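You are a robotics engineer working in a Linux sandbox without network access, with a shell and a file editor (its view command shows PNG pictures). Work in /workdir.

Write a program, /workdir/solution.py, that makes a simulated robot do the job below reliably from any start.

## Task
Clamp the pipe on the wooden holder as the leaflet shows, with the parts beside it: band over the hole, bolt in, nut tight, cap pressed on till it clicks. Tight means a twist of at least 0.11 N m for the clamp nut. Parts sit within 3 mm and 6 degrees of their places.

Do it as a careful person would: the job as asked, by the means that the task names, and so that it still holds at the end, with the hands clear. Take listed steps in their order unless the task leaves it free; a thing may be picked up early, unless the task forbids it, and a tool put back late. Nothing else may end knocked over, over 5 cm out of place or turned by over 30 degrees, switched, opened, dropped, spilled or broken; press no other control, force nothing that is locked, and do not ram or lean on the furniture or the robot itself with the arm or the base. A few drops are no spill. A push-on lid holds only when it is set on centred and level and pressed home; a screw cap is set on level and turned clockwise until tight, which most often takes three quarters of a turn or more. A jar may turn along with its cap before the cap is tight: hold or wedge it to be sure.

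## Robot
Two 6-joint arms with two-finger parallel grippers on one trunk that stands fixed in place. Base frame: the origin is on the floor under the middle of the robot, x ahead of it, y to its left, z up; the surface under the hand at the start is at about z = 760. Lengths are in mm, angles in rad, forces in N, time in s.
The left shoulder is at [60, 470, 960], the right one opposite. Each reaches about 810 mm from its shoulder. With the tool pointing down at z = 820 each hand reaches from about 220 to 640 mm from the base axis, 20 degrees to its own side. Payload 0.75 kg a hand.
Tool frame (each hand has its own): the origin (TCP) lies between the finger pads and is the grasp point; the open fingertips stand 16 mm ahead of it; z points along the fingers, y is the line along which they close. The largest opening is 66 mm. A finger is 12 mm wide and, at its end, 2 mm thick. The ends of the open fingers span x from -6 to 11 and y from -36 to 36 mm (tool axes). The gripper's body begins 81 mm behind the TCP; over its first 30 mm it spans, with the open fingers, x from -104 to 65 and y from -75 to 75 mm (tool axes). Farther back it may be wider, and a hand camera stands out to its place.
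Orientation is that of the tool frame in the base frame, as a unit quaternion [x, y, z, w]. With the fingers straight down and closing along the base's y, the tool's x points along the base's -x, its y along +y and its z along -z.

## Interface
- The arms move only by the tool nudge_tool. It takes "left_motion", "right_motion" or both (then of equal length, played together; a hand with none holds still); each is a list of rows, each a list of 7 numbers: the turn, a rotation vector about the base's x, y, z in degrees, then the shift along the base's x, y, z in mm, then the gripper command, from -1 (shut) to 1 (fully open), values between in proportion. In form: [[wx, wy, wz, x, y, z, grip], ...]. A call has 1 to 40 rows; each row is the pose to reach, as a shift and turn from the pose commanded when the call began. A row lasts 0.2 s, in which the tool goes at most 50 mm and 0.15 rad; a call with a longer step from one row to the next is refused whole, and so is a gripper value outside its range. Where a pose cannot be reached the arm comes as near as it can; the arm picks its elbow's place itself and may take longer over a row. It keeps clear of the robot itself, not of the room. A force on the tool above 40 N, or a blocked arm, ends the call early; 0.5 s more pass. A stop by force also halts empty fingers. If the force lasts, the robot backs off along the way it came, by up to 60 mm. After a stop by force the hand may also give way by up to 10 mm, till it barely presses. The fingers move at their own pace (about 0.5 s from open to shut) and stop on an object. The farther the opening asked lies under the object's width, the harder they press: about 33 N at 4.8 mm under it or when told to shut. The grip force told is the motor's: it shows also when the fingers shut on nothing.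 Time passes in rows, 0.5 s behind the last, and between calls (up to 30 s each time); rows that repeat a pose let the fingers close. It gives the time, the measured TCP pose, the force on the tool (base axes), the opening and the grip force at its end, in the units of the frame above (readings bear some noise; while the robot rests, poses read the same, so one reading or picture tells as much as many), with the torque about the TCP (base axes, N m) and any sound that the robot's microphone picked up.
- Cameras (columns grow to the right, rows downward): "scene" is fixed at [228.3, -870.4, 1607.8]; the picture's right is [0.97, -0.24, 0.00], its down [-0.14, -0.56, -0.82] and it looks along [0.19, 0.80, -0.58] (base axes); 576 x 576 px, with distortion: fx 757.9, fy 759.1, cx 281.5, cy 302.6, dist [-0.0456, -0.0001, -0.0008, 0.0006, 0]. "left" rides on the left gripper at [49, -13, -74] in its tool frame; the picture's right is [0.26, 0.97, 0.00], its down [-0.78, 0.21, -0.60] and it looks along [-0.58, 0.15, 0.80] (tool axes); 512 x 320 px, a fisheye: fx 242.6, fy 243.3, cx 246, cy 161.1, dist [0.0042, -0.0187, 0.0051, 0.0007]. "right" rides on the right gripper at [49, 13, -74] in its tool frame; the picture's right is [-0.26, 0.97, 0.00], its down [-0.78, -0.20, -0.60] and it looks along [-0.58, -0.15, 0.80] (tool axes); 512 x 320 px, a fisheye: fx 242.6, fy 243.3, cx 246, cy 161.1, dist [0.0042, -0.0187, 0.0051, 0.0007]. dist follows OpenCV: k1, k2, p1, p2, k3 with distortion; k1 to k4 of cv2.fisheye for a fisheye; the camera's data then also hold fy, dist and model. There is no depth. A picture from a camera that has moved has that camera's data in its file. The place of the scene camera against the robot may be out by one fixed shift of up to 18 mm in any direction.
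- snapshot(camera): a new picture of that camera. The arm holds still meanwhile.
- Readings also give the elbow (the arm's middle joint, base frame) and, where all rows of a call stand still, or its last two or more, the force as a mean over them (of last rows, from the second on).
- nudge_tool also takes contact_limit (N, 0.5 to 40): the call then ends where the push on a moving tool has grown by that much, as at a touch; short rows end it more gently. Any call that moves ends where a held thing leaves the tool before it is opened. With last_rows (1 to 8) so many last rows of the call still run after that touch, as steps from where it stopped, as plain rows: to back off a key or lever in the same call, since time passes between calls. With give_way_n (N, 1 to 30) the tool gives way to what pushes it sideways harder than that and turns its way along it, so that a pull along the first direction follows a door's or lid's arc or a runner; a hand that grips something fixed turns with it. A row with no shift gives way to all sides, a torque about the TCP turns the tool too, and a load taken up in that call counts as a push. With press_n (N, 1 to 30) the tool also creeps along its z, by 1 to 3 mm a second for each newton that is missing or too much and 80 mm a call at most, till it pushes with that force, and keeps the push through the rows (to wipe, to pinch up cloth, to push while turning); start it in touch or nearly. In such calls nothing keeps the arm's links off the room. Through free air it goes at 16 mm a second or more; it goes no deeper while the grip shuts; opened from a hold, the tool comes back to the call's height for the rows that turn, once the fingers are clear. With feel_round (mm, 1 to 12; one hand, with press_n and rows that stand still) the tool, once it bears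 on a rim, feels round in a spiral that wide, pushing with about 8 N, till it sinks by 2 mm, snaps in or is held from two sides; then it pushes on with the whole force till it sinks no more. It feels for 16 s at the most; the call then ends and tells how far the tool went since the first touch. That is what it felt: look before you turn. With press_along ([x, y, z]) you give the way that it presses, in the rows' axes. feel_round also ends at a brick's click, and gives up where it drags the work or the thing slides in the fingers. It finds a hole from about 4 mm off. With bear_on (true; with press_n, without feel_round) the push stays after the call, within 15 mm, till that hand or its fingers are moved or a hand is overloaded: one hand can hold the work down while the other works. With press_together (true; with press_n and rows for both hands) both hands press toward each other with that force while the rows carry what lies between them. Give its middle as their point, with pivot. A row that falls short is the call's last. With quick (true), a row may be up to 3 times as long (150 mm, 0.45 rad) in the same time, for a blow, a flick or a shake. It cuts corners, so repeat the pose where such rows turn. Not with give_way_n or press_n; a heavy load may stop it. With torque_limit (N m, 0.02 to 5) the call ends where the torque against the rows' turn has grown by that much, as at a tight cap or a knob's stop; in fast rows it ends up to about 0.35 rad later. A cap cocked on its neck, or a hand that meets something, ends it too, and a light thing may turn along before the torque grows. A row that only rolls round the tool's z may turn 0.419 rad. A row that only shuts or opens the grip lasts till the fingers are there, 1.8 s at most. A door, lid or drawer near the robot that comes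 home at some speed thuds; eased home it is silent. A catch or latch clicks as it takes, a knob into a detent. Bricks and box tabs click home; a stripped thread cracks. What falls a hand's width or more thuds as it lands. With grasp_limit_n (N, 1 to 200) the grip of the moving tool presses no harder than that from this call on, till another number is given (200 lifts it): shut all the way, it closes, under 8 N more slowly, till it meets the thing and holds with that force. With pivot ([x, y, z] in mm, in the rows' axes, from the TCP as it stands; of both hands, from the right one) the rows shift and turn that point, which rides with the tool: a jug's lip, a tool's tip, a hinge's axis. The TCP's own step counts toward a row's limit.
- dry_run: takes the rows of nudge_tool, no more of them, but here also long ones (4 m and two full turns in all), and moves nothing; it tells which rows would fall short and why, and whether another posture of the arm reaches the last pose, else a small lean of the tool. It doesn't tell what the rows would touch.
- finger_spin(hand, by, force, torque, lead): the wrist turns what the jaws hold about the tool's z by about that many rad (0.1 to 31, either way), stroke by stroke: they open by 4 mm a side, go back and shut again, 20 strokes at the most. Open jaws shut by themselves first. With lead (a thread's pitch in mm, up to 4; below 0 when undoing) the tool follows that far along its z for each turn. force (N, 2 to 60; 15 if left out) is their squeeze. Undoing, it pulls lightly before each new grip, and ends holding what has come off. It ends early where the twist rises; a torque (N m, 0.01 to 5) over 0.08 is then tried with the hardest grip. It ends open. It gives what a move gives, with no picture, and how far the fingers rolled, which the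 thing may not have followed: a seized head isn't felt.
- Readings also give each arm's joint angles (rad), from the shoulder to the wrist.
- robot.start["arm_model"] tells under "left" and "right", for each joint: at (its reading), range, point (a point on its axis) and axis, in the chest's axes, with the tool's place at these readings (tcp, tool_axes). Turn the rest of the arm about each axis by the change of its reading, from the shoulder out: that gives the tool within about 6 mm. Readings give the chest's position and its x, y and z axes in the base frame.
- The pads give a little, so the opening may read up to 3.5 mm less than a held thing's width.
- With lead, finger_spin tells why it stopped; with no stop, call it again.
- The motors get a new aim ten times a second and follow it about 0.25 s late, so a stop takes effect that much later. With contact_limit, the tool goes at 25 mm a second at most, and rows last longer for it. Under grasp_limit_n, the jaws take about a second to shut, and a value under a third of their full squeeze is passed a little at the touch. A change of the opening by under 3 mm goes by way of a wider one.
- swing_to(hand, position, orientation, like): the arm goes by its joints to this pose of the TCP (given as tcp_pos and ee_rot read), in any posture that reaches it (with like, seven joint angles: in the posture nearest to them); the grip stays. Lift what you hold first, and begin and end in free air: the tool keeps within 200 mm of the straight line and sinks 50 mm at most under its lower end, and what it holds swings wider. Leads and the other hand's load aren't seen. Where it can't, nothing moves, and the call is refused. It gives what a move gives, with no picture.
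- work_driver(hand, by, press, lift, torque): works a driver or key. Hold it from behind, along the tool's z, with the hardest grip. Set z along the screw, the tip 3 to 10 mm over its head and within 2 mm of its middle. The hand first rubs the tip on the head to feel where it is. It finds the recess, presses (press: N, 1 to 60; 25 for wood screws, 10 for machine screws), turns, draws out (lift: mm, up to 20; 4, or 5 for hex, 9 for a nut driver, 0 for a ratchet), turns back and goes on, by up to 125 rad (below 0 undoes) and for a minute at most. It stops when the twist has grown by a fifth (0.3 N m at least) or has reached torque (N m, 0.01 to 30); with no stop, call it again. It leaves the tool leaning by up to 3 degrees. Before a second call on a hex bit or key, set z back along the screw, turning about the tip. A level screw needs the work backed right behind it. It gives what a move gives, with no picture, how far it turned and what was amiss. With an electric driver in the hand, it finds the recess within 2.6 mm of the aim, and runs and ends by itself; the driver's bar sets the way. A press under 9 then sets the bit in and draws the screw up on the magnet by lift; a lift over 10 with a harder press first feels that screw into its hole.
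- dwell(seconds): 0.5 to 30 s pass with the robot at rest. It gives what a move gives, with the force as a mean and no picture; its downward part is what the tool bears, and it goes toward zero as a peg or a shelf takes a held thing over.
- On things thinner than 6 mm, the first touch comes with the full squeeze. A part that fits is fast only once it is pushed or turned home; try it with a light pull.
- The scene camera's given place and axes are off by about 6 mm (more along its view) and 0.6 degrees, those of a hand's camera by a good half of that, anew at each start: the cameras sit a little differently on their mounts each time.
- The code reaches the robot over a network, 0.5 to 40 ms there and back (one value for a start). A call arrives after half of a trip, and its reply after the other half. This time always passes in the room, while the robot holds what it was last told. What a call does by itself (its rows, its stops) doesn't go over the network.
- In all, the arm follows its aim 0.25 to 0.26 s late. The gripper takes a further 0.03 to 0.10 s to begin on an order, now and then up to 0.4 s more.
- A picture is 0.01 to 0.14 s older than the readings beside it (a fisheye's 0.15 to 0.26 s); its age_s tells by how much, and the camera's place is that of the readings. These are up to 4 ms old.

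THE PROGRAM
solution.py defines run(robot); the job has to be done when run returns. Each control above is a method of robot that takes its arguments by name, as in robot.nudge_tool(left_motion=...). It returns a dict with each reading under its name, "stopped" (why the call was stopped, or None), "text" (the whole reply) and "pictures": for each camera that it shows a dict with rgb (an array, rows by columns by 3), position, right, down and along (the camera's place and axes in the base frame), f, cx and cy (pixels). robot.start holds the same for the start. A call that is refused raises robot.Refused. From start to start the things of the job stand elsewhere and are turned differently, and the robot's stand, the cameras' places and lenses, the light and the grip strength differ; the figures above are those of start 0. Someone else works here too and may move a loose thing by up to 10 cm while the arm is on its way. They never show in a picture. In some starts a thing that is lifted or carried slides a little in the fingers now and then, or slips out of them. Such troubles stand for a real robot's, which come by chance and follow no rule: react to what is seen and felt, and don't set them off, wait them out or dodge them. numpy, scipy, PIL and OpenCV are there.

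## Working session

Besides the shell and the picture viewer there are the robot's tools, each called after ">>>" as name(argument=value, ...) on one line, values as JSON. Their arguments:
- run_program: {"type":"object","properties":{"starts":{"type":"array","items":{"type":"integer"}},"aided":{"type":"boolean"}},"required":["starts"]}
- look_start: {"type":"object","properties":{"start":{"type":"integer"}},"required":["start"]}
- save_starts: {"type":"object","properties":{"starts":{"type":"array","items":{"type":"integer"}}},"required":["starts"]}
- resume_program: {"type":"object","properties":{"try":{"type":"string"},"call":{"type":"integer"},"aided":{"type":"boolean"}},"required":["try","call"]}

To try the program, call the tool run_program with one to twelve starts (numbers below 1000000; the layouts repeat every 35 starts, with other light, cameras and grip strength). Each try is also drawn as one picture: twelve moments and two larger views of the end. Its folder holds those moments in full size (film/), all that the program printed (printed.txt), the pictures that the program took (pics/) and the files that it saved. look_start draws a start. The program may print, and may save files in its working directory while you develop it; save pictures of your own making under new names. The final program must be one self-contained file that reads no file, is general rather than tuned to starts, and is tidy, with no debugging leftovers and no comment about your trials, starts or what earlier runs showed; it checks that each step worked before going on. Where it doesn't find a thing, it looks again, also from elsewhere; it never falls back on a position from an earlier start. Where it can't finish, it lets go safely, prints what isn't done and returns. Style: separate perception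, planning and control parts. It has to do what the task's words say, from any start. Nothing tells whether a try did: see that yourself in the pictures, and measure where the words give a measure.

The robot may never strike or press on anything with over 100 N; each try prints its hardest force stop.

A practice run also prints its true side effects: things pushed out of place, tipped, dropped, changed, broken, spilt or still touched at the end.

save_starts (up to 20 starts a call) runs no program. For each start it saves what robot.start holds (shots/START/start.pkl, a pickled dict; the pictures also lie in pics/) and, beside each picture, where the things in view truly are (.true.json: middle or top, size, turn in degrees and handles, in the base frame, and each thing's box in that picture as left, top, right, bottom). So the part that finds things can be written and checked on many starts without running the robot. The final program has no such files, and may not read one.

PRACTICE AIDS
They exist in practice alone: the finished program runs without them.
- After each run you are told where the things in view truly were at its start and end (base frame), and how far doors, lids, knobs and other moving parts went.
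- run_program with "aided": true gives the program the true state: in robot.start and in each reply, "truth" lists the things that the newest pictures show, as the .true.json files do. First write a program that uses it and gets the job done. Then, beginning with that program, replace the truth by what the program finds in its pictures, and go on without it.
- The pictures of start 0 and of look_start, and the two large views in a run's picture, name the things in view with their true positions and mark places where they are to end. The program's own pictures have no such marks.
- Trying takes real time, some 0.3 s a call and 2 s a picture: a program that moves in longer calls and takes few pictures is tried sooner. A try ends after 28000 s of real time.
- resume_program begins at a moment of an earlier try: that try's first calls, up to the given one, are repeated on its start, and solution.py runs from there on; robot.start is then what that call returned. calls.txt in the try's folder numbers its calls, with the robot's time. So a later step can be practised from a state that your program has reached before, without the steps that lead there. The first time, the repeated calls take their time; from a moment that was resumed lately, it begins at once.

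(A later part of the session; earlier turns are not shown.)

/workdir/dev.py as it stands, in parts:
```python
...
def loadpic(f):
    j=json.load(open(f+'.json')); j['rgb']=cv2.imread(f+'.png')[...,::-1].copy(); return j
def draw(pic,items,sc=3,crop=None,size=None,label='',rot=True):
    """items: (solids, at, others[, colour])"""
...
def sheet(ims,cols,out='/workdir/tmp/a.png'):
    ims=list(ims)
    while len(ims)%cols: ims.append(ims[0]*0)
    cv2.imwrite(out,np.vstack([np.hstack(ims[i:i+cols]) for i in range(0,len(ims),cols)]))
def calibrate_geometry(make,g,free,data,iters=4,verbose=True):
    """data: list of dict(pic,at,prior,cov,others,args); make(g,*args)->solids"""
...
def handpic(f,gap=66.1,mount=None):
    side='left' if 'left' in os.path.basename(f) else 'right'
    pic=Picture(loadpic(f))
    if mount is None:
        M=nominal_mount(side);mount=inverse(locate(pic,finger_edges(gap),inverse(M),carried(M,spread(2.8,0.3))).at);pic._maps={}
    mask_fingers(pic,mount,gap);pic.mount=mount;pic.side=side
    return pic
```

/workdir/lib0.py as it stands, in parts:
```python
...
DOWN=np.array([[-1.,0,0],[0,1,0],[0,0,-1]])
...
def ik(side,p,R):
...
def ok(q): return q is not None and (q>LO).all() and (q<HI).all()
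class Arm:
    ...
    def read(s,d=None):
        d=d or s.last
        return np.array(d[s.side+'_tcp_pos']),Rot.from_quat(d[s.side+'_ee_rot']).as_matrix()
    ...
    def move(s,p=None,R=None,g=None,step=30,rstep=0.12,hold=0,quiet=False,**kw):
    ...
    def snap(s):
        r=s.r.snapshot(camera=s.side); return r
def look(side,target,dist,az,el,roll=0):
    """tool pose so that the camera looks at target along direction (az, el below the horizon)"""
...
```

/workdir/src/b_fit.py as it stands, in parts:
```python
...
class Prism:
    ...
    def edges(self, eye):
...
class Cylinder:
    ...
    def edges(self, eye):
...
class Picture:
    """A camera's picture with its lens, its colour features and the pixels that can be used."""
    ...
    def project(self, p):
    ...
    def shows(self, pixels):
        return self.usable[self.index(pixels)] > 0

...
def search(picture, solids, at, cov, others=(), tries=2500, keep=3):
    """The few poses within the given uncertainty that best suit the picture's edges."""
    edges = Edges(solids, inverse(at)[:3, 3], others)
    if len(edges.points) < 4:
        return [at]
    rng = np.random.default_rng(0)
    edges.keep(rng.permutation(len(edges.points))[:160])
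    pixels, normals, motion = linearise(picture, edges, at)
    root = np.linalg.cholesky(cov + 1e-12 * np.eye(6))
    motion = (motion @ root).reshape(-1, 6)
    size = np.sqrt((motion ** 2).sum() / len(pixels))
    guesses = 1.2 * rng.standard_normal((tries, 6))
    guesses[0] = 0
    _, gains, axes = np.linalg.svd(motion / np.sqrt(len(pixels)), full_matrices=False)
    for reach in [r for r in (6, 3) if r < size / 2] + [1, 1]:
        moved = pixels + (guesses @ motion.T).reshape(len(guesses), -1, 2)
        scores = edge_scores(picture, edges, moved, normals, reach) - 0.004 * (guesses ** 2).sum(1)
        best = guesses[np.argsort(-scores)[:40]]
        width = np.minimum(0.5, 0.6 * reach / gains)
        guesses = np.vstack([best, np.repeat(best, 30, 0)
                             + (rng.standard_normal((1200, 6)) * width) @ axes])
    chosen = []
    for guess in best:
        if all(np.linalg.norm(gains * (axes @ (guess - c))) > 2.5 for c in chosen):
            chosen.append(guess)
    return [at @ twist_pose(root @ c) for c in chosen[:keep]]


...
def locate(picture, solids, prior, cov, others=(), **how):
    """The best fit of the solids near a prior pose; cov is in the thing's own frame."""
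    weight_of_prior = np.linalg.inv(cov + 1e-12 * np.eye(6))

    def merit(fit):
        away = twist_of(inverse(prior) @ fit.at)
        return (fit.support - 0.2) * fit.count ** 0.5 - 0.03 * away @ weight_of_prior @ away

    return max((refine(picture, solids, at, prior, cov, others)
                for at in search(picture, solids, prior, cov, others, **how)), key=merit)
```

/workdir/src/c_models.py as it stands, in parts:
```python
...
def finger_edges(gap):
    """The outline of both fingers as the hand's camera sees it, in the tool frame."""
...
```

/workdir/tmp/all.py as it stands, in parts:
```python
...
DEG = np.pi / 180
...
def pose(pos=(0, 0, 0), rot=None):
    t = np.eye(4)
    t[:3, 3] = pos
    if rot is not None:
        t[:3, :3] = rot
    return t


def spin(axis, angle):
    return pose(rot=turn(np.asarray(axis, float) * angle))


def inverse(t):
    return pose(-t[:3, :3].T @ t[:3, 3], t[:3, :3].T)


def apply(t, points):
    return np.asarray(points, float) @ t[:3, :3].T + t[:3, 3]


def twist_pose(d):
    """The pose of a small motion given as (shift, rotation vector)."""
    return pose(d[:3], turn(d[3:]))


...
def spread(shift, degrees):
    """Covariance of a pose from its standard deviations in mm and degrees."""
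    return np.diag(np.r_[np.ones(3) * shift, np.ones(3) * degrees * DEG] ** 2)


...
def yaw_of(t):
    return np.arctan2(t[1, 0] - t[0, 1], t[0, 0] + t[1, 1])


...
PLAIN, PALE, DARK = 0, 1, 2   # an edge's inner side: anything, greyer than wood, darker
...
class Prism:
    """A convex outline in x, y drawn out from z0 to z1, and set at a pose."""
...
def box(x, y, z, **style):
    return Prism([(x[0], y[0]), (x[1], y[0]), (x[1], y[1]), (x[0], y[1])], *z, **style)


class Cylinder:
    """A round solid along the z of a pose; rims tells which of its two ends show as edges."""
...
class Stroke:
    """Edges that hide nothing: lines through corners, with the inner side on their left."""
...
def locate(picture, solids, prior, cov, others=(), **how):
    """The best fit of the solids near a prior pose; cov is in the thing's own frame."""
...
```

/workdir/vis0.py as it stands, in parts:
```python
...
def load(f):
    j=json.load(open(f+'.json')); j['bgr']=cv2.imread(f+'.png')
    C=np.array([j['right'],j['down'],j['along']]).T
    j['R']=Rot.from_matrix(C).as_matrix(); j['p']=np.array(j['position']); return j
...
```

View /workdir/tmp/a.png

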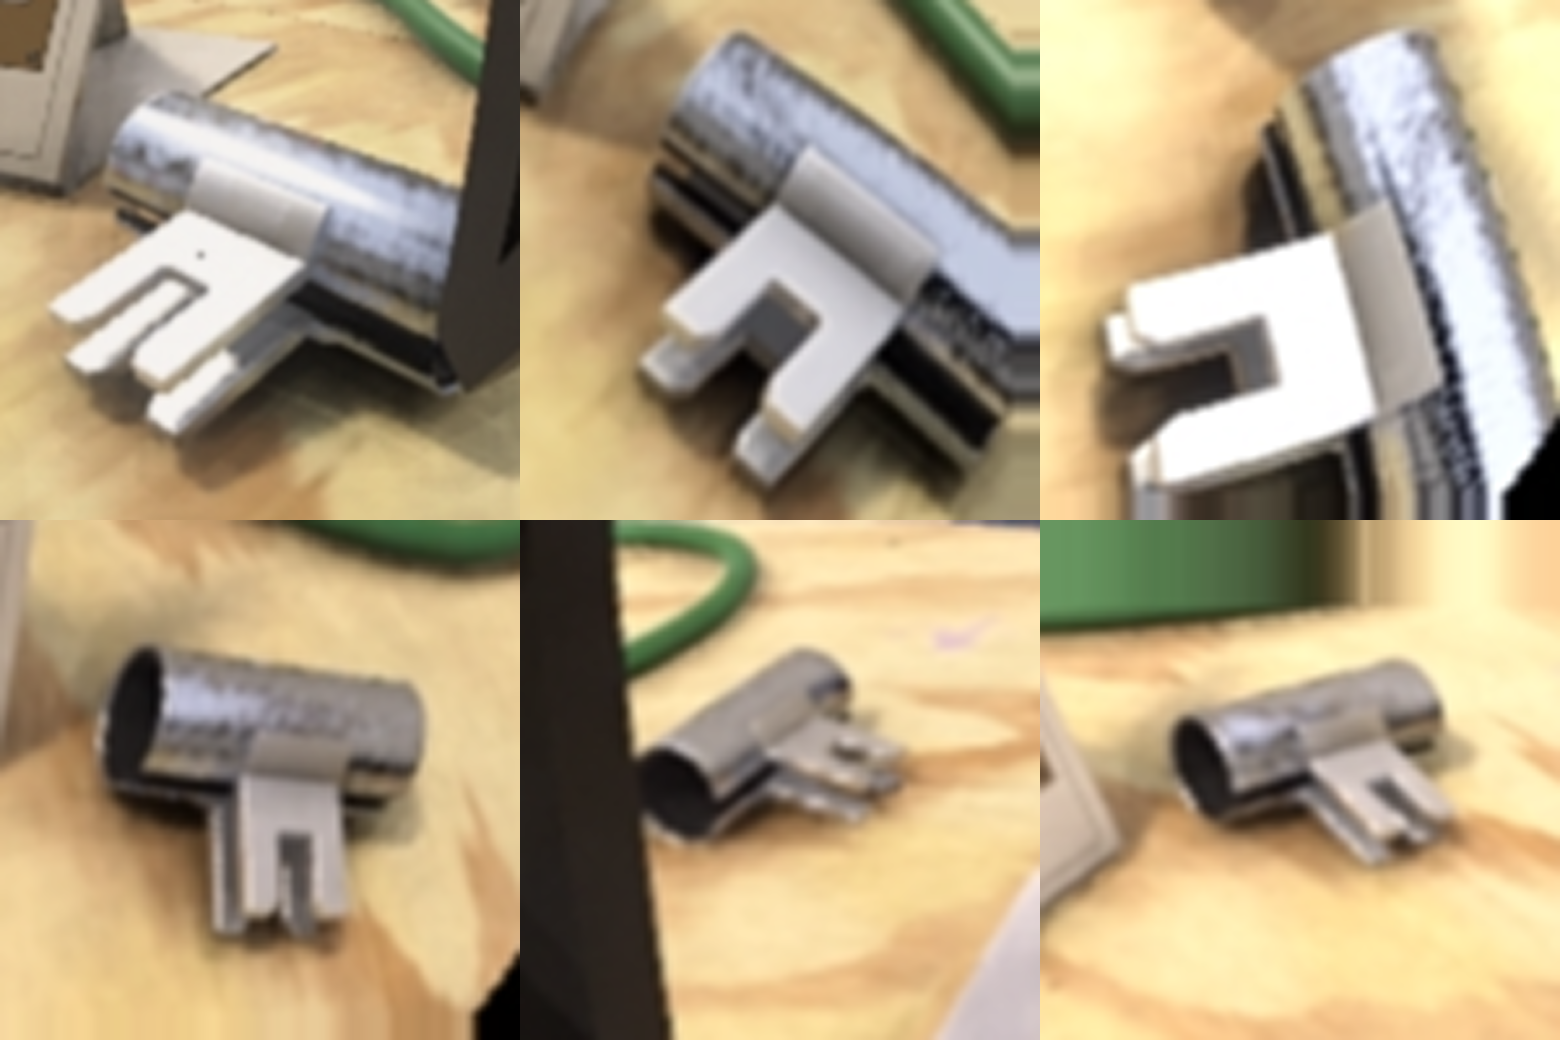

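```bash
cd /workdir; export OMP_NUM_THREADS=1; cat >> src/c_models.py <<'EOF'

# The holder's frame lies on the table under the hole: y runs along the pipe toward its fixed
# end, x away from the robot. The band's frame is the same, but lies on the pipe's axis.
TABLE_Z = 760.0
PIPE_Z, PIPE_END, PIPE_R, BLOCK_Z = 50.0, -79.2, 13.35, 37.0
ALONG_Y = spin(X, -np.pi / 2)
ON_PIPE = pose((0, 0, PIPE_Z))


def circle(x, y, z, radius, n=8):
    a = np.linspace(0, 2 * np.pi, n + 1)
    return np.c_[x + radius * np.cos(a), y + radius * np.sin(a), z + 0 * a]


def mark_on_pipe(radius, n):
    points = circle(0, 0, 0, radius, n)
    points[:, 2] = PIPE_Z + np.sqrt(13.75 ** 2 - points[:, 0] ** 2)
    return points


HOLDER = [
    Cylinder(13.6, PIPE_END, 70, ON_PIPE @ ALONG_Y, PALE, rims=(True, False)),
    Cylinder(13.6, 88, 120, ON_PIPE @ ALONG_Y, PALE, rims=(False, False)),
    Cylinder(13.6, 70, 150, ON_PIPE @ ALONG_Y, weight=0),
    box((-59.9, -20.8), (-28.1, 28.1), (17.5, BLOCK_Z), kind=PALE, step=3),
    box((-62.1, 35.4), (-110.3, 150), (0, 17.5), step=7, weight=0.7),
    box((-28, 28), (70.2, 86.8), (17.5, 36.4), weight=0.7),
    box((-28, 28), (120.2, 136.8), (17.5, 36.4), weight=0.7),
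    Stroke(mark_on_pipe(6.65, 16), Z, PLAIN, 3),
    Stroke(mark_on_pipe(1.75, 8), Z, DARK, 2),
    *(Stroke(circle(x, y, 18.2, 3.4), Z, PALE, 3) for x in (-53.2, 26.9) for y in (-101.4, 142)),
]

EOF
cat > tmp/b1.py <<'EOF'
import sys; sys.path.insert(0,'/workdir')
from dev import *
g=dict(r=16,L=38,xt=-48,w=15,s=5.3,xs=-27,xc=-44,sc=8,u0=4,u1=7,l0=-7,l1=-4,xr=-16)
def make(g):
    S=[Cylinder(g['r'],-g['L'],g['L'],ALONG_Y,PALE,3)]
    for z0,z1,w in((g['u0'],g['u1'],1),(g['l0'],g['l1'],0.7)):
        p=[(g['xt'],-g['w']),(g['xs'],-g['w']),(g['xs'],-g['s']),(g['xc'],-g['s']),(g['xt'],-g['sc'])]
        S.append(Prism(p,z0,z1,kind=PALE,step=2.5,weight=w,skip=(1,)))
        S.append(Prism([(x,-y) for x,y in p[::-1]],z0,z1,kind=PALE,step=2.5,weight=w,skip=(2,)))
        S.append(box((g['xs'],g['xr']),(-g['w'],g['w']),(z0,z1),kind=PALE,step=2.5,weight=w,skip=(1,3)))
        S.append(box((g['xs'],g['xs']+1),(-g['s'],g['s']),(z0,z1),kind=PALE,step=2.5,weight=w,skip=(0,1,2)))
    return S
def band_pose(t):
    R=spin(Z,(t['yaw']+90)*DEG)@spin(Y,-11*DEG)
    return pose(t['centre'])@R@pose((16,0,0))
if __name__=='__main__':
  data=[]
  L=[(0,'005_start0/pics/'+k) for k in['027_right','023_right','020_right','008_left','006_left','010_left']]+[(0,'003_start0/pics/009_left'),(0,'003_start0/pics/006_left'),(2,'006_start2/pics/003_right'),(5,'006_start5/pics/003_right'),(4,'006_start4/pics/012_left'),(4,'006_start4/pics/006_right'),(8,'006_start8/pics/012_left'),(11,'006_start11/pics/004_right')]
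  for s,f in L:
    if not os.path.exists('runs/'+f+'.png'): print('no',f);continue
    t=[t for c in('scene','left','right') for t in json.load(open(f'shots/{s}/pics/000_{c}.true.json'))['things'] if t['name']=='steel band clamp'][0]
    pic=handpic('runs/'+f);at=inverse(pic.told)@band_pose(t);cov=spread(7,2.0)
    ft=locate(pic,make(g),at,cov);pic._maps={};data.append(dict(pic=pic,at=ft.at,prior=at,cov=cov))
  g=calibrate_geometry(make,g,[k for k in g if k not in('L','xr')],data,iters=6,verbose=False)
  sheet([draw(d['pic'],[(make(g),d['at'],())],sc=3 if i==0 else 4,crop=True,size=(400,330),label='%.2f'%d['fit'].support) for i,d in enumerate(data[:12])],4)
EOF
time python3 tmp/b1.py
```

```text
no 006_start11/pics/004_right
r=14.86(0.09) xt=-47.27(0.26) w=14.72(0.09) s=4.64(0.10) xs=-28.12(0.25) xc=-43.11(0.45) sc=7.28(0.29) u0=5.61(0.35) u1=5.67(0.33) l0=-6.53(0.36) l1=-6.37(0.35)
real	0m33.156s
user	0m28.522s
sys	0m3.198s
```

View /workdir/tmp/a.png

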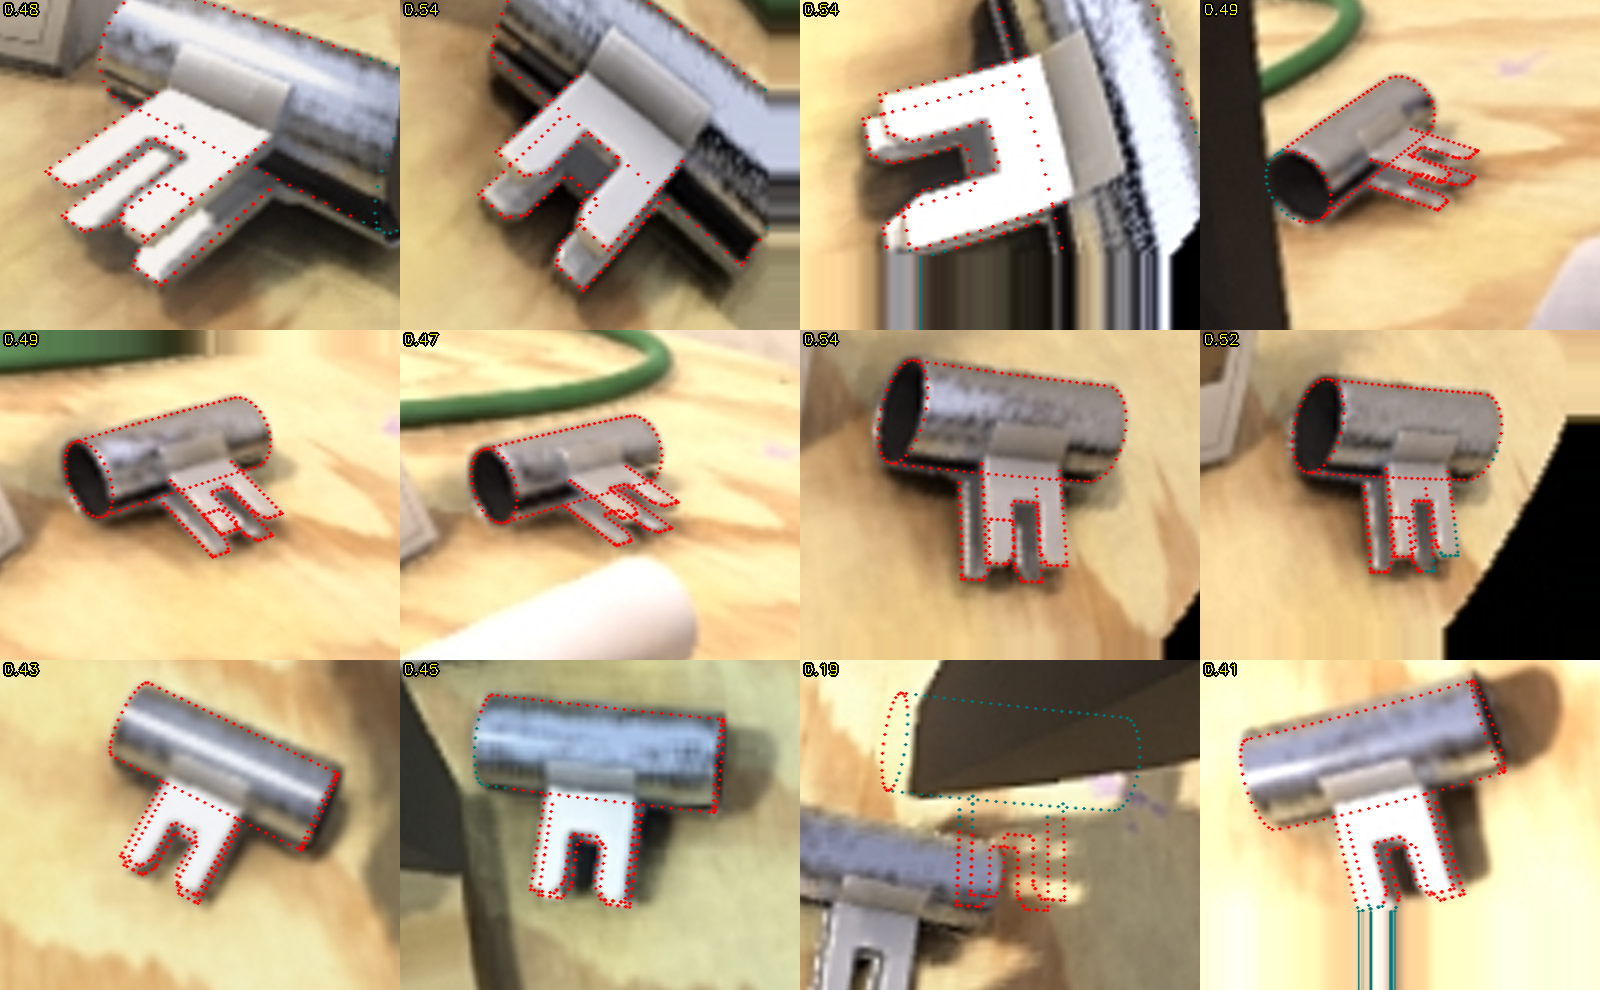

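```bash
cd /workdir; export OMP_NUM_THREADS=1
cat >> src/c_models.py <<'EOF'

def forked_lug(z0, z1, weight):
    style = dict(kind=PALE, step=2.5, weight=weight)
    prong = [(-47.5, -14.8), (-28, -14.8), (-28, -5), (-43.3, -5), (-47.5, -7.5)]
    return [Prism(prong, z0, z1, skip=(1,), **style),
            Prism([(x, -y) for x, y in prong[::-1]], z0, z1, skip=(2,), **style),
            box((-28, -14), (-14.8, 14.8), (z0, z1), skip=(1, 3), **style),
            box((-28, -27), (-5, 5), (z0, z1), skip=(0, 1, 2), **style)]


BAND = [Cylinder(15, -38, 38, ALONG_Y, PALE, 3), *forked_lug(4, 7, 1.0), *forked_lug(-7, -4, 0.7)]

EOF
python3 - <<'EOF'
s=open('/workdir/src/b_fit.py').read()
s=s.replace('''    """The few poses within the given uncertainty that best suit the picture's edges."""''','''    """The few (score, pose) within the given uncertainty that best suit the picture's edges."""''')
s=s.replace("        return [at]\n","        return [(0.0, at)]\n")
s=s.replace('''        best = guesses[np.argsort(-scores)[:40]]
''','''        order = np.argsort(-scores)[:40]
        best = guesses[order]
''')
s=s.replace('''    for guess in best:
        if all(np.linalg.norm(gains * (axes @ (guess - c))) > 2.5 for c in chosen):
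            chosen.append(guess)
    return [at @ twist_pose(root @ c) for c in chosen[:keep]]''','''    for score, guess in zip(scores[order], best):
        if all(np.linalg.norm(gains * (axes @ (guess - c))) > 2.5 for _, c in chosen):
            chosen.append((score, guess))
    return [(score, at @ twist_pose(root @ c)) for score, c in chosen[:keep]]''')
s=s.replace("for at in search(picture","for _, at in search(picture")
open('/workdir/src/b_fit.py','w').write(s)
EOF
cat > tmp/h3.py <<'EOF'
import sys; sys.path.insert(0,'/workdir')
from dev import *
def find_holder(pic,camcov):
    c=[]
    for x in range(420,601,60):
        for y in range(-60,321,60):
            W=pose((x,y,TABLE_Z));at=inverse(pic.told)@W
            if not pic.shows(pic.project(apply(at,[[-20,0,40],[0,60,50],[0,-60,50]]))).any(): continue
            cov=np.diag([22,22,4,1.5*DEG,1.5*DEG,5*DEG])**2
            c+=search(pic,HOLDER,at,cov,keep=1)
    c.sort(key=lambda s:-s[0])
    fits=[locate(pic,HOLDER,at,spread(4,2)) for _,at in c[:3]]
    return max(fits,key=lambda f:(f.support-0.2)*f.count**.5) if fits else None
if __name__=='__main__':
  out={};ims=[]
  for s in list(range(20))+list(range(21,35)):
    r=[]
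    for cam in('scene','left','right'):
        f=f'shots/{s}/pics/000_{cam}';pic=Picture(loadpic(f)) if cam=='scene' else handpic(f)
        t=time.time();ft=find_holder(pic,None)
        if ft is None: r.append('none');continue
        W=pic.told@ft.at;out[s,cam]=(W,ft.support,ft.count)
        r.append('%s %.2f %d [%.0f %.0f %.0f] y%.1f'%(cam[0],ft.support,ft.count,*W[:3,3],yaw_of(W)/DEG))
    print(s,' | '.join(r),'%.1f'%(time.time()-t),flush=True)
  pickle.dump(out,open('tmp/h3.pkl','wb'))
EOF
time python3 tmp/h3.py
```

```text
0 s 0.53 517 [545 108 768] y-0.6 | l 0.51 344 [508 110 752] y0.9 | r 0.23 178 [511 211 757] y-0.5 3.1
1 s 0.53 513 [526 106 762] y0.0 | l 0.54 345 [498 94 747] y-2.2 | r 0.42 195 [527 128 756] y0.8 3.7
2 s 0.53 522 [512 14 770] y-0.3 | l 0.53 308 [522 0 764] y-0.2 | r 0.46 207 [517 11 761] y-4.7 3.1
3 s 0.53 514 [512 114 773] y0.5 | l 0.54 237 [504 102 755] y-0.9 | r 0.47 227 [525 141 766] y0.8 3.2
4 s 0.48 484 [585 222 769] y0.4 | l 0.51 285 [552 215 753] y-6.6 | none 0.0
5 s 0.30 503 [477 6 760] y-0.5 | l 0.48 380 [452 12 757] y-0.6 | r 0.53 449 [445 15 759] y1.4 3.2
6 s 0.53 507 [480 -19 771] y-0.1 | l 0.51 344 [462 -42 753] y3.5 | r 0.45 409 [478 -27 766] y1.4 3.6
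7 s 0.27 505 [475 3 765] y0.1 | l 0.52 325 [458 20 747] y2.6 | r 0.54 327 [453 10 750] y0.6 3.0
8 s 0.53 460 [465 58 770] y-0.9 | l 0.50 364 [469 46 764] y-0.7 | r 0.44 479 [459 66 763] y2.5 3.7
9 s 0.44 519 [524 103 764] y0.1 | l 0.49 388 [518 125 759] y-0.3 | r 0.43 214 [530 103 763] y-2.3 2.7
10 s 0.51 520 [521 113 772] y0.0 | l 0.56 387 [534 115 766] y-2.2 | r 0.51 324 [514 131 767] y1.5 4.0
11 s 0.50 470 [528 202 757] y0.5 | l 0.52 380 [520 221 761] y0.4 | r 0.40 174 [497 224 762] y2.3 3.5
12 s 0.40 495 [514 58 773] y-0.2 | l 0.57 324 [517 55 765] y-0.5 | r 0.46 370 [514 50 757] y1.9 3.7
13 s 0.46 513 [464 62 777] y0.0 | l 0.54 385 [459 53 753] y-3.4 | r 0.54 417 [463 58 752] y4.0 2.8
14 s 0.42 505 [518 229 757] y-0.2 | l 0.57 404 [522 204 761] y1.0 | r 0.42 178 [532 181 764] y-4.7 4.3
15 s 0.28 504 [483 25 761] y0.7 | l 0.58 412 [464 28 750] y-1.8 | r 0.44 444 [464 42 769] y-2.6 3.2
16 s 0.27 501 [527 112 764] y0.0 | l 0.56 361 [516 128 754] y-0.2 | r 0.26 274 [515 153 762] y-0.1 3.9
17 s 0.54 480 [521 55 773] y0.2 | l 0.53 299 [508 53 752] y2.3 | r 0.44 145 [491 46 751] y-2.4 2.9
18 s 0.54 479 [462 107 766] y0.4 | l 0.55 351 [472 110 752] y6.5 | r 0.46 399 [486 94 746] y-1.5 3.8
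19 s 0.30 474 [469 12 767] y-1.2 | l 0.58 382 [459 -0 758] y0.8 | r 0.43 316 [484 -1 755] y-1.2 2.1
21 s 0.59 501 [522 58 768] y-0.3 | l 0.51 347 [520 67 757] y2.7 | r 0.51 354 [499 72 767] y2.3 3.0
22 s 0.18 483 [516 219 762] y-1.8 | l 0.47 365 [527 171 761] y-0.0 | r 0.19 303 [455 142 761] y0.9 2.8
23 s 0.39 473 [519 43 767] y0.3 | l 0.53 335 [516 50 765] y-2.2 | r 0.37 169 [515 51 762] y-3.4 3.2
24 s 0.52 520 [526 122 766] y-0.4 | l 0.58 359 [505 102 753] y3.6 | r 0.40 162 [520 102 762] y-0.1 3.0
25 s 0.52 520 [575 154 767] y0.1 | l 0.53 412 [549 142 748] y-2.4 | r 0.16 443 [419 141 761] y0.6 4.2
26 s 0.50 468 [525 94 760] y0.4 | l 0.46 395 [517 94 757] y-0.0 | r 0.21 141 [562 -43 759] y-4.3 2.8
27 s 0.49 478 [512 152 766] y0.3 | l 0.59 350 [517 157 759] y-3.5 | r 0.38 117 [515 285 761] y-1.5 3.7
28 s 0.53 514 [468 47 771] y-0.1 | l 0.51 386 [458 76 754] y-1.6 | r 0.44 308 [476 35 738] y-0.8 2.9
29 s 0.57 517 [520 102 764] y-0.1 | l 0.50 392 [531 104 764] y0.2 | r 0.18 231 [628 -2 759] y8.3 3.5
30 s 0.51 527 [525 105 760] y0.2 | l 0.54 281 [513 91 763] y-6.5 | r 0.17 373 [456 242 758] y-4.7 3.1
31 s 0.58 516 [464 15 761] y0.4 | l 0.42 395 [482 13 769] y0.2 | r 0.20 300 [532 10 758] y-3.2 2.3
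32 s 0.49 481 [469 106 772] y-0.1 | l 0.45 365 [463 98 759] y1.0 | r 0.52 375 [460 105 757] y0.1 3.7
33 s 0.34 505 [461 -45 763] y-0.7 | l 0.51 324 [449 -46 763] y0.0 | r 0.56 327 [448 -38 762] y-0.2 2.5
34 s 0.51 478 [512 181 766] y-0.9 | l 0.55 369 [516 209 766] y1.4 | r 0.47 276 [499 196 756] y2.0 3.9
real	8m45.060s
user	7m36.248s
sys	0m54.531s
```

```bash
cd /workdir; export OMP_NUM_THREADS=1; python3 - <<'EOF'
import pickle,numpy as np,json
o=pickle.load(open('/workdir/tmp/h3.pkl','rb'));H={}
for s in range(35):
    c=[(v[0][:2,3],v[1]**4*v[2]) for (k,cam),v in o.items() if k==s and v[1]>0.36]
    if not c: continue
    m=sum(p*w for p,w in c)/sum(w for p,w in c);H[s]=[float(v) for v in np.round((m-(517.3,109.7))/50)*50+(517.3,109.7)]
json.dump(H,open('/workdir/holder_true.json','w'));print({k:[int(x) for x in v] for k,v in H.items()})
EOF
cat > solution.py <<'EOF'
import sys; sys.path.insert(0,'/workdir')
from lib0 import *
import json
def run(robot):
    L=Arm(robot,'left'); R=Arm(robot,'right')
    T={t['name']:t for t in robot.start['truth']}
    nut=T['clamp nut']['centre']
    for s,h in json.load(open('/workdir/holder_true.json')).items():
        tt=[t for c in('scene','left','right') for t in json.load(open(f'/workdir/shots/{s}/pics/000_{c}.true.json'))['things'] if t['name']=='clamp nut']
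        if np.allclose(tt[0]['centre'],nut,atol=1.5): H=np.r_[h,790]
    out=[];rng=np.random.default_rng(int(nut[0]))
    for A,B,sg in((R,L,-1),(L,R,1)):
        B.move([300,-sg*330,1020],DOWN,quiet=True)
        n=0
        for k in range(3000):
            p,Rm=look(A.side,H+[-20,0,0],rng.uniform(170,260),-sg*rng.uniform(-25,85),rng.uniform(25,70),rng.uniform(-25,25))
            q=ik(A.side,p,Rm)
            if not ok(q) or q[1]>1.17 or q[2]<0.4 or abs(q[3])>1.3 or p[2]<890 or p[0]>H[0] or Rm[2,2]>-0.6: continue
            A.move(p,Rm,hold=1,quiet=True); r=A.snap(); out.append((A.side,A.log[-1],r,H));n+=1
            if n==10: break
    pickle.dump(out,open('views.pkl','wb'))
EOF
```

```text
{0: [517, 109], 1: [517, 109], 2: [517, 9], 3: [517, 109], 4: [567, 209], 5: [467, 9], 6: [467, -40], 7: [467, 9], 8: [467, 59], 9: [517, 109], 10: [517, 109], 11: [517, 209], 12: [517, 59], 13: [467, 59], 14: [517, 209], 15: [467, 9], 16: [517, 109], 17: [517, 59], 18: [467, 109], 19: [467, 9], 21: [517, 59], 22: [517, 159], 23: [517, 59], 24: [517, 109], 25: [567, 159], 26: [517, 109], 27: [517, 159], 28: [467, 59], 29: [517, 109], 30: [517, 109], 31: [467, 9], 32: [467, 109], 33: [467, -40], 34: [517, 209]}
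```

>>> run_program(starts=[4,5,8,18,30], aided=true)

```text
start 4: the program ran to its end; ended at 30 s after 22 calls; force stops 0; side effects: none; picture: runs/007_start4/film.png
truly, at the start (base frame, mm): steel band clamp middle [592.0, -29.0, 773.0], turned -84.0 degrees; short carriage bolt middle [436.0, 192.0, 775.0], turned 98.0 degrees; clamp nut middle [488.0, 263.0, 764.0], turned 39.0 degrees; white end cap middle [515.0, -24.0, 773.0], turned 130.0 degrees; 3/8 inch hex nut middle [438.0, -594.0, 968.0], turned 120.0 degrees; carriage bolt middle [440.0, -597.0, 968.0], turned 120.0 degrees; small 7/16 inch socket middle [550.0, -630.0, 974.0], turned -90.0 degrees; sanding block middle [430.0, -810.0, 975.0], turned -82.0 degrees; large 3/4 inch socket middle [550.0, -690.0, 974.0], turned -50.0 degrees; spare repair clamp sprung half middle [476.0, -481.0, 990.0], turned to 16.4 degrees (shut 0.0, open 60.0); top tool cabinet drawer middle [456.0, -720.0, 872.0], slid to 0.0 (shut 0.0, open 375.0); tall socket middle [449.0, 315.0, 792.0], turned -108.0 degrees; marker pen middle [420.0, -950.0, 969.0], turned -20.0 degrees; torch middle [580.0, -880.0, 982.0], turned -105.0 degrees; steel parts dish middle [670.0, -490.0, 981.0], turned -90.0 degrees; wire brush middle [710.0, -750.0, 980.0], turned -87.0 degrees
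truly, at the end (base frame, mm): steel band clamp middle [592.0, -29.0, 773.0], turned -84.0 degrees; short carriage bolt middle [436.0, 192.0, 775.0], turned 98.0 degrees; clamp nut middle [488.0, 263.0, 764.0], turned 39.0 degrees; white end cap middle [515.0, -24.0, 773.0], turned 130.0 degrees; tall socket middle [449.0, 315.0, 792.0], turned -108.0 degrees; clamp leaflet middle [727.0, 206.0, 854.0], turned -87.0 degrees; spare repair clamp sprung half middle [476.0, -481.0, 990.0], turned to 16.4 degrees (shut 0.0, open 60.0); spare repair clamp middle [470.0, -482.0, 965.0], turned -80.0 degrees; carriage bolt middle [440.0, -597.0, 968.0], turned 120.0 degrees; steel parts dish middle [670.0, -490.0, 981.0], turned -90.0 degrees; top tool cabinet drawer middle [456.0, -720.0, 872.0], slid to 0.0 (shut 0.0, open 375.0)
truly, parts that move: spare repair clamp sprung half turns from 0 (shut) to 60 (open) degrees: 16.4 at the start, 16.4 to 16.4 on the way, 16.4 at the end; top tool cabinet drawer slides from 0 (shut) to 375 (open) mm: 0 at the start, 0 to 0 on the way, 0 at the end

start 5: the program ran to its end; ended at 57 s after 42 calls; force stops 0; side effects: none; picture: runs/007_start5/film.png
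truly, at the start (base frame, mm): steel band clamp middle [486.0, -145.0, 773.0], turned -110.0 degrees; short carriage bolt middle [389.0, -84.0, 775.0], turned 154.0 degrees; clamp nut middle [299.0, -135.0, 764.0], turned -53.0 degrees; white end cap middle [417.0, -271.0, 773.0], turned 161.0 degrees; tall socket middle [385.0, -18.0, 792.0], turned -80.0 degrees; clamp leaflet middle [633.0, -19.0, 854.0], turned -91.0 degrees
truly, at the end (base frame, mm): steel band clamp middle [486.0, -145.0, 773.0], turned -110.0 degrees; short carriage bolt middle [389.0, -84.0, 775.0], turned 154.0 degrees; clamp nut middle [299.0, -135.0, 764.0], turned -53.0 degrees; white end cap middle [417.0, -271.0, 773.0], turned 161.0 degrees; tall socket middle [385.0, -18.0, 792.0], turned -80.0 degrees; clamp leaflet middle [633.0, -19.0, 854.0], turned -91.0 degrees; spare repair clamp middle [370.0, -682.0, 965.0], turned -80.0 degrees

start 8: the program ran to its end; ended at 48 s after 42 calls; force stops 0; side effects: none; picture: runs/007_start8/film.png
truly, at the start (base frame, mm): steel band clamp middle [570.0, -87.0, 773.0], turned -78.0 degrees; short carriage bolt middle [374.0, 14.0, 775.0], turned 40.0 degrees; clamp nut middle [429.0, -68.0, 764.0], turned 140.0 degrees; white end cap middle [483.0, -275.0, 773.0], turned -179.0 degrees; tall socket middle [299.0, 93.0, 792.0], turned -64.0 degrees; clamp leaflet middle [635.0, 149.0, 854.0], turned -70.0 degrees; spare repair clamp sprung half middle [376.0, -631.0, 990.0], turned to 16.4 degrees (shut 0.0, open 60.0); spare repair clamp middle [370.0, -632.0, 965.0], turned -80.0 degrees
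truly, at the end (base frame, mm): steel band clamp middle [570.0, -87.0, 773.0], turned -78.0 degrees; short carriage bolt middle [374.0, 14.0, 775.0], turned 40.0 degrees; clamp nut middle [429.0, -68.0, 764.0], turned 140.0 degrees; white end cap middle [483.0, -275.0, 773.0], turned -179.0 degrees; tall socket middle [299.0, 93.0, 792.0], turned -64.0 degrees; clamp leaflet middle [635.0, 149.0, 854.0], turned -70.0 degrees; spare repair clamp sprung half middle [376.0, -631.0, 990.0], turned to 16.4 degrees (shut 0.0, open 60.0); spare repair clamp middle [370.0, -632.0, 965.0], turned -80.0 degrees; steel parts dish middle [570.0, -640.0, 981.0], turned -90.0 degrees; carriage bolt middle [339.0, -747.0, 968.0], turned 120.0 degrees; 3/8 inch hex nut middle [338.0, -744.0, 968.0], turned 120.0 degrees
truly, parts that move: spare repair clamp sprung half turns from 0 (shut) to 60 (open) degrees: 16.4 at the start, 16.4 to 16.4 on the way, 16.4 at the end

start 18: the program ran to its end; ended at 48 s after 42 calls; force stops 0; side effects: none; picture: runs/007_start18/film.png
truly, at the start (base frame, mm): steel band clamp middle [499.0, -80.0, 773.0], turned -83.0 degrees; short carriage bolt middle [349.0, -6.0, 775.0], turned 117.0 degrees; clamp nut middle [306.0, 113.0, 764.0], turned -154.0 degrees; white end cap middle [324.0, -121.0, 773.0], turned -113.0 degrees; tall socket middle [378.0, 126.0, 792.0], turned -72.0 degrees; clamp leaflet middle [629.0, 31.0, 854.0], turned -90.0 degrees
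truly, at the end (base frame, mm): steel band clamp middle [499.0, -80.0, 773.0], turned -83.0 degrees; short carriage bolt middle [349.0, -6.0, 775.0], turned 117.0 degrees; clamp nut middle [306.0, 113.0, 764.0], turned -154.0 degrees; white end cap middle [324.0, -121.0, 773.0], turned -113.0 degrees; tall socket middle [378.0, 126.0, 792.0], turned -72.0 degrees; spare repair clamp sprung half middle [376.0, -581.0, 990.0], turned to 16.4 degrees (shut 0.0, open 60.0); spare repair clamp middle [370.0, -582.0, 965.0], turned -80.0 degrees; clamp leaflet middle [629.0, 31.0, 854.0], turned -90.0 degrees; carriage bolt middle [339.0, -697.0, 968.0], turned 120.0 degrees; 3/8 inch hex nut middle [338.0, -694.0, 968.0], turned 120.0 degrees; steel parts dish middle [570.0, -590.0, 981.0], turned -90.0 degrees
truly, parts that move: spare repair clamp sprung half turns from 0 (shut) to 60 (open) degrees: 16.4 at the start, 16.4 to 16.4 on the way, 16.4 at the end

start 30: the program ran to its end; ended at 47 s after 42 calls; force stops 0; side effects: none; picture: runs/007_start30/film.png
truly, at the start (base frame, mm): steel band clamp middle [568.0, -111.0, 773.0], turned -126.0 degrees; short carriage bolt middle [407.0, 152.0, 775.0], turned 91.0 degrees; clamp nut middle [356.0, 50.0, 764.0], turned 28.0 degrees; white end cap middle [440.0, -123.0, 773.0], turned 93.0 degrees; tall socket middle [394.0, 250.0, 792.0], turned -85.0 degrees; clamp leaflet middle [668.0, 157.0, 854.0], turned -102.0 degrees
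truly, at the end (base frame, mm): steel band clamp middle [568.0, -111.0, 773.0], turned -126.0 degrees; short carriage bolt middle [407.0, 152.0, 775.0], turned 91.0 degrees; clamp nut middle [356.0, 50.0, 764.0], turned 28.0 degrees; white end cap middle [440.0, -123.0, 773.0], turned 93.0 degrees; tall socket middle [394.0, 250.0, 792.0], turned -85.0 degrees; clamp leaflet middle [668.0, 157.0, 854.0], turned -102.0 degrees; spare repair clamp sprung half middle [426.0, -581.0, 990.0], turned to 16.4 degrees (shut 0.0, open 60.0); spare repair clamp middle [420.0, -582.0, 965.0], turned -80.0 degrees; carriage bolt middle [389.0, -697.0, 968.0], turned 120.0 degrees; 3/8 inch hex nut middle [388.0, -694.0, 968.0], turned 120.0 degrees; steel parts dish middle [620.0, -590.0, 981.0], turned -90.0 degrees
truly, parts that move: spare repair clamp sprung half turns from 0 (shut) to 60 (open) degrees: 16.4 at the start, 16.4 to 16.4 on the way, 16.4 at the end
```

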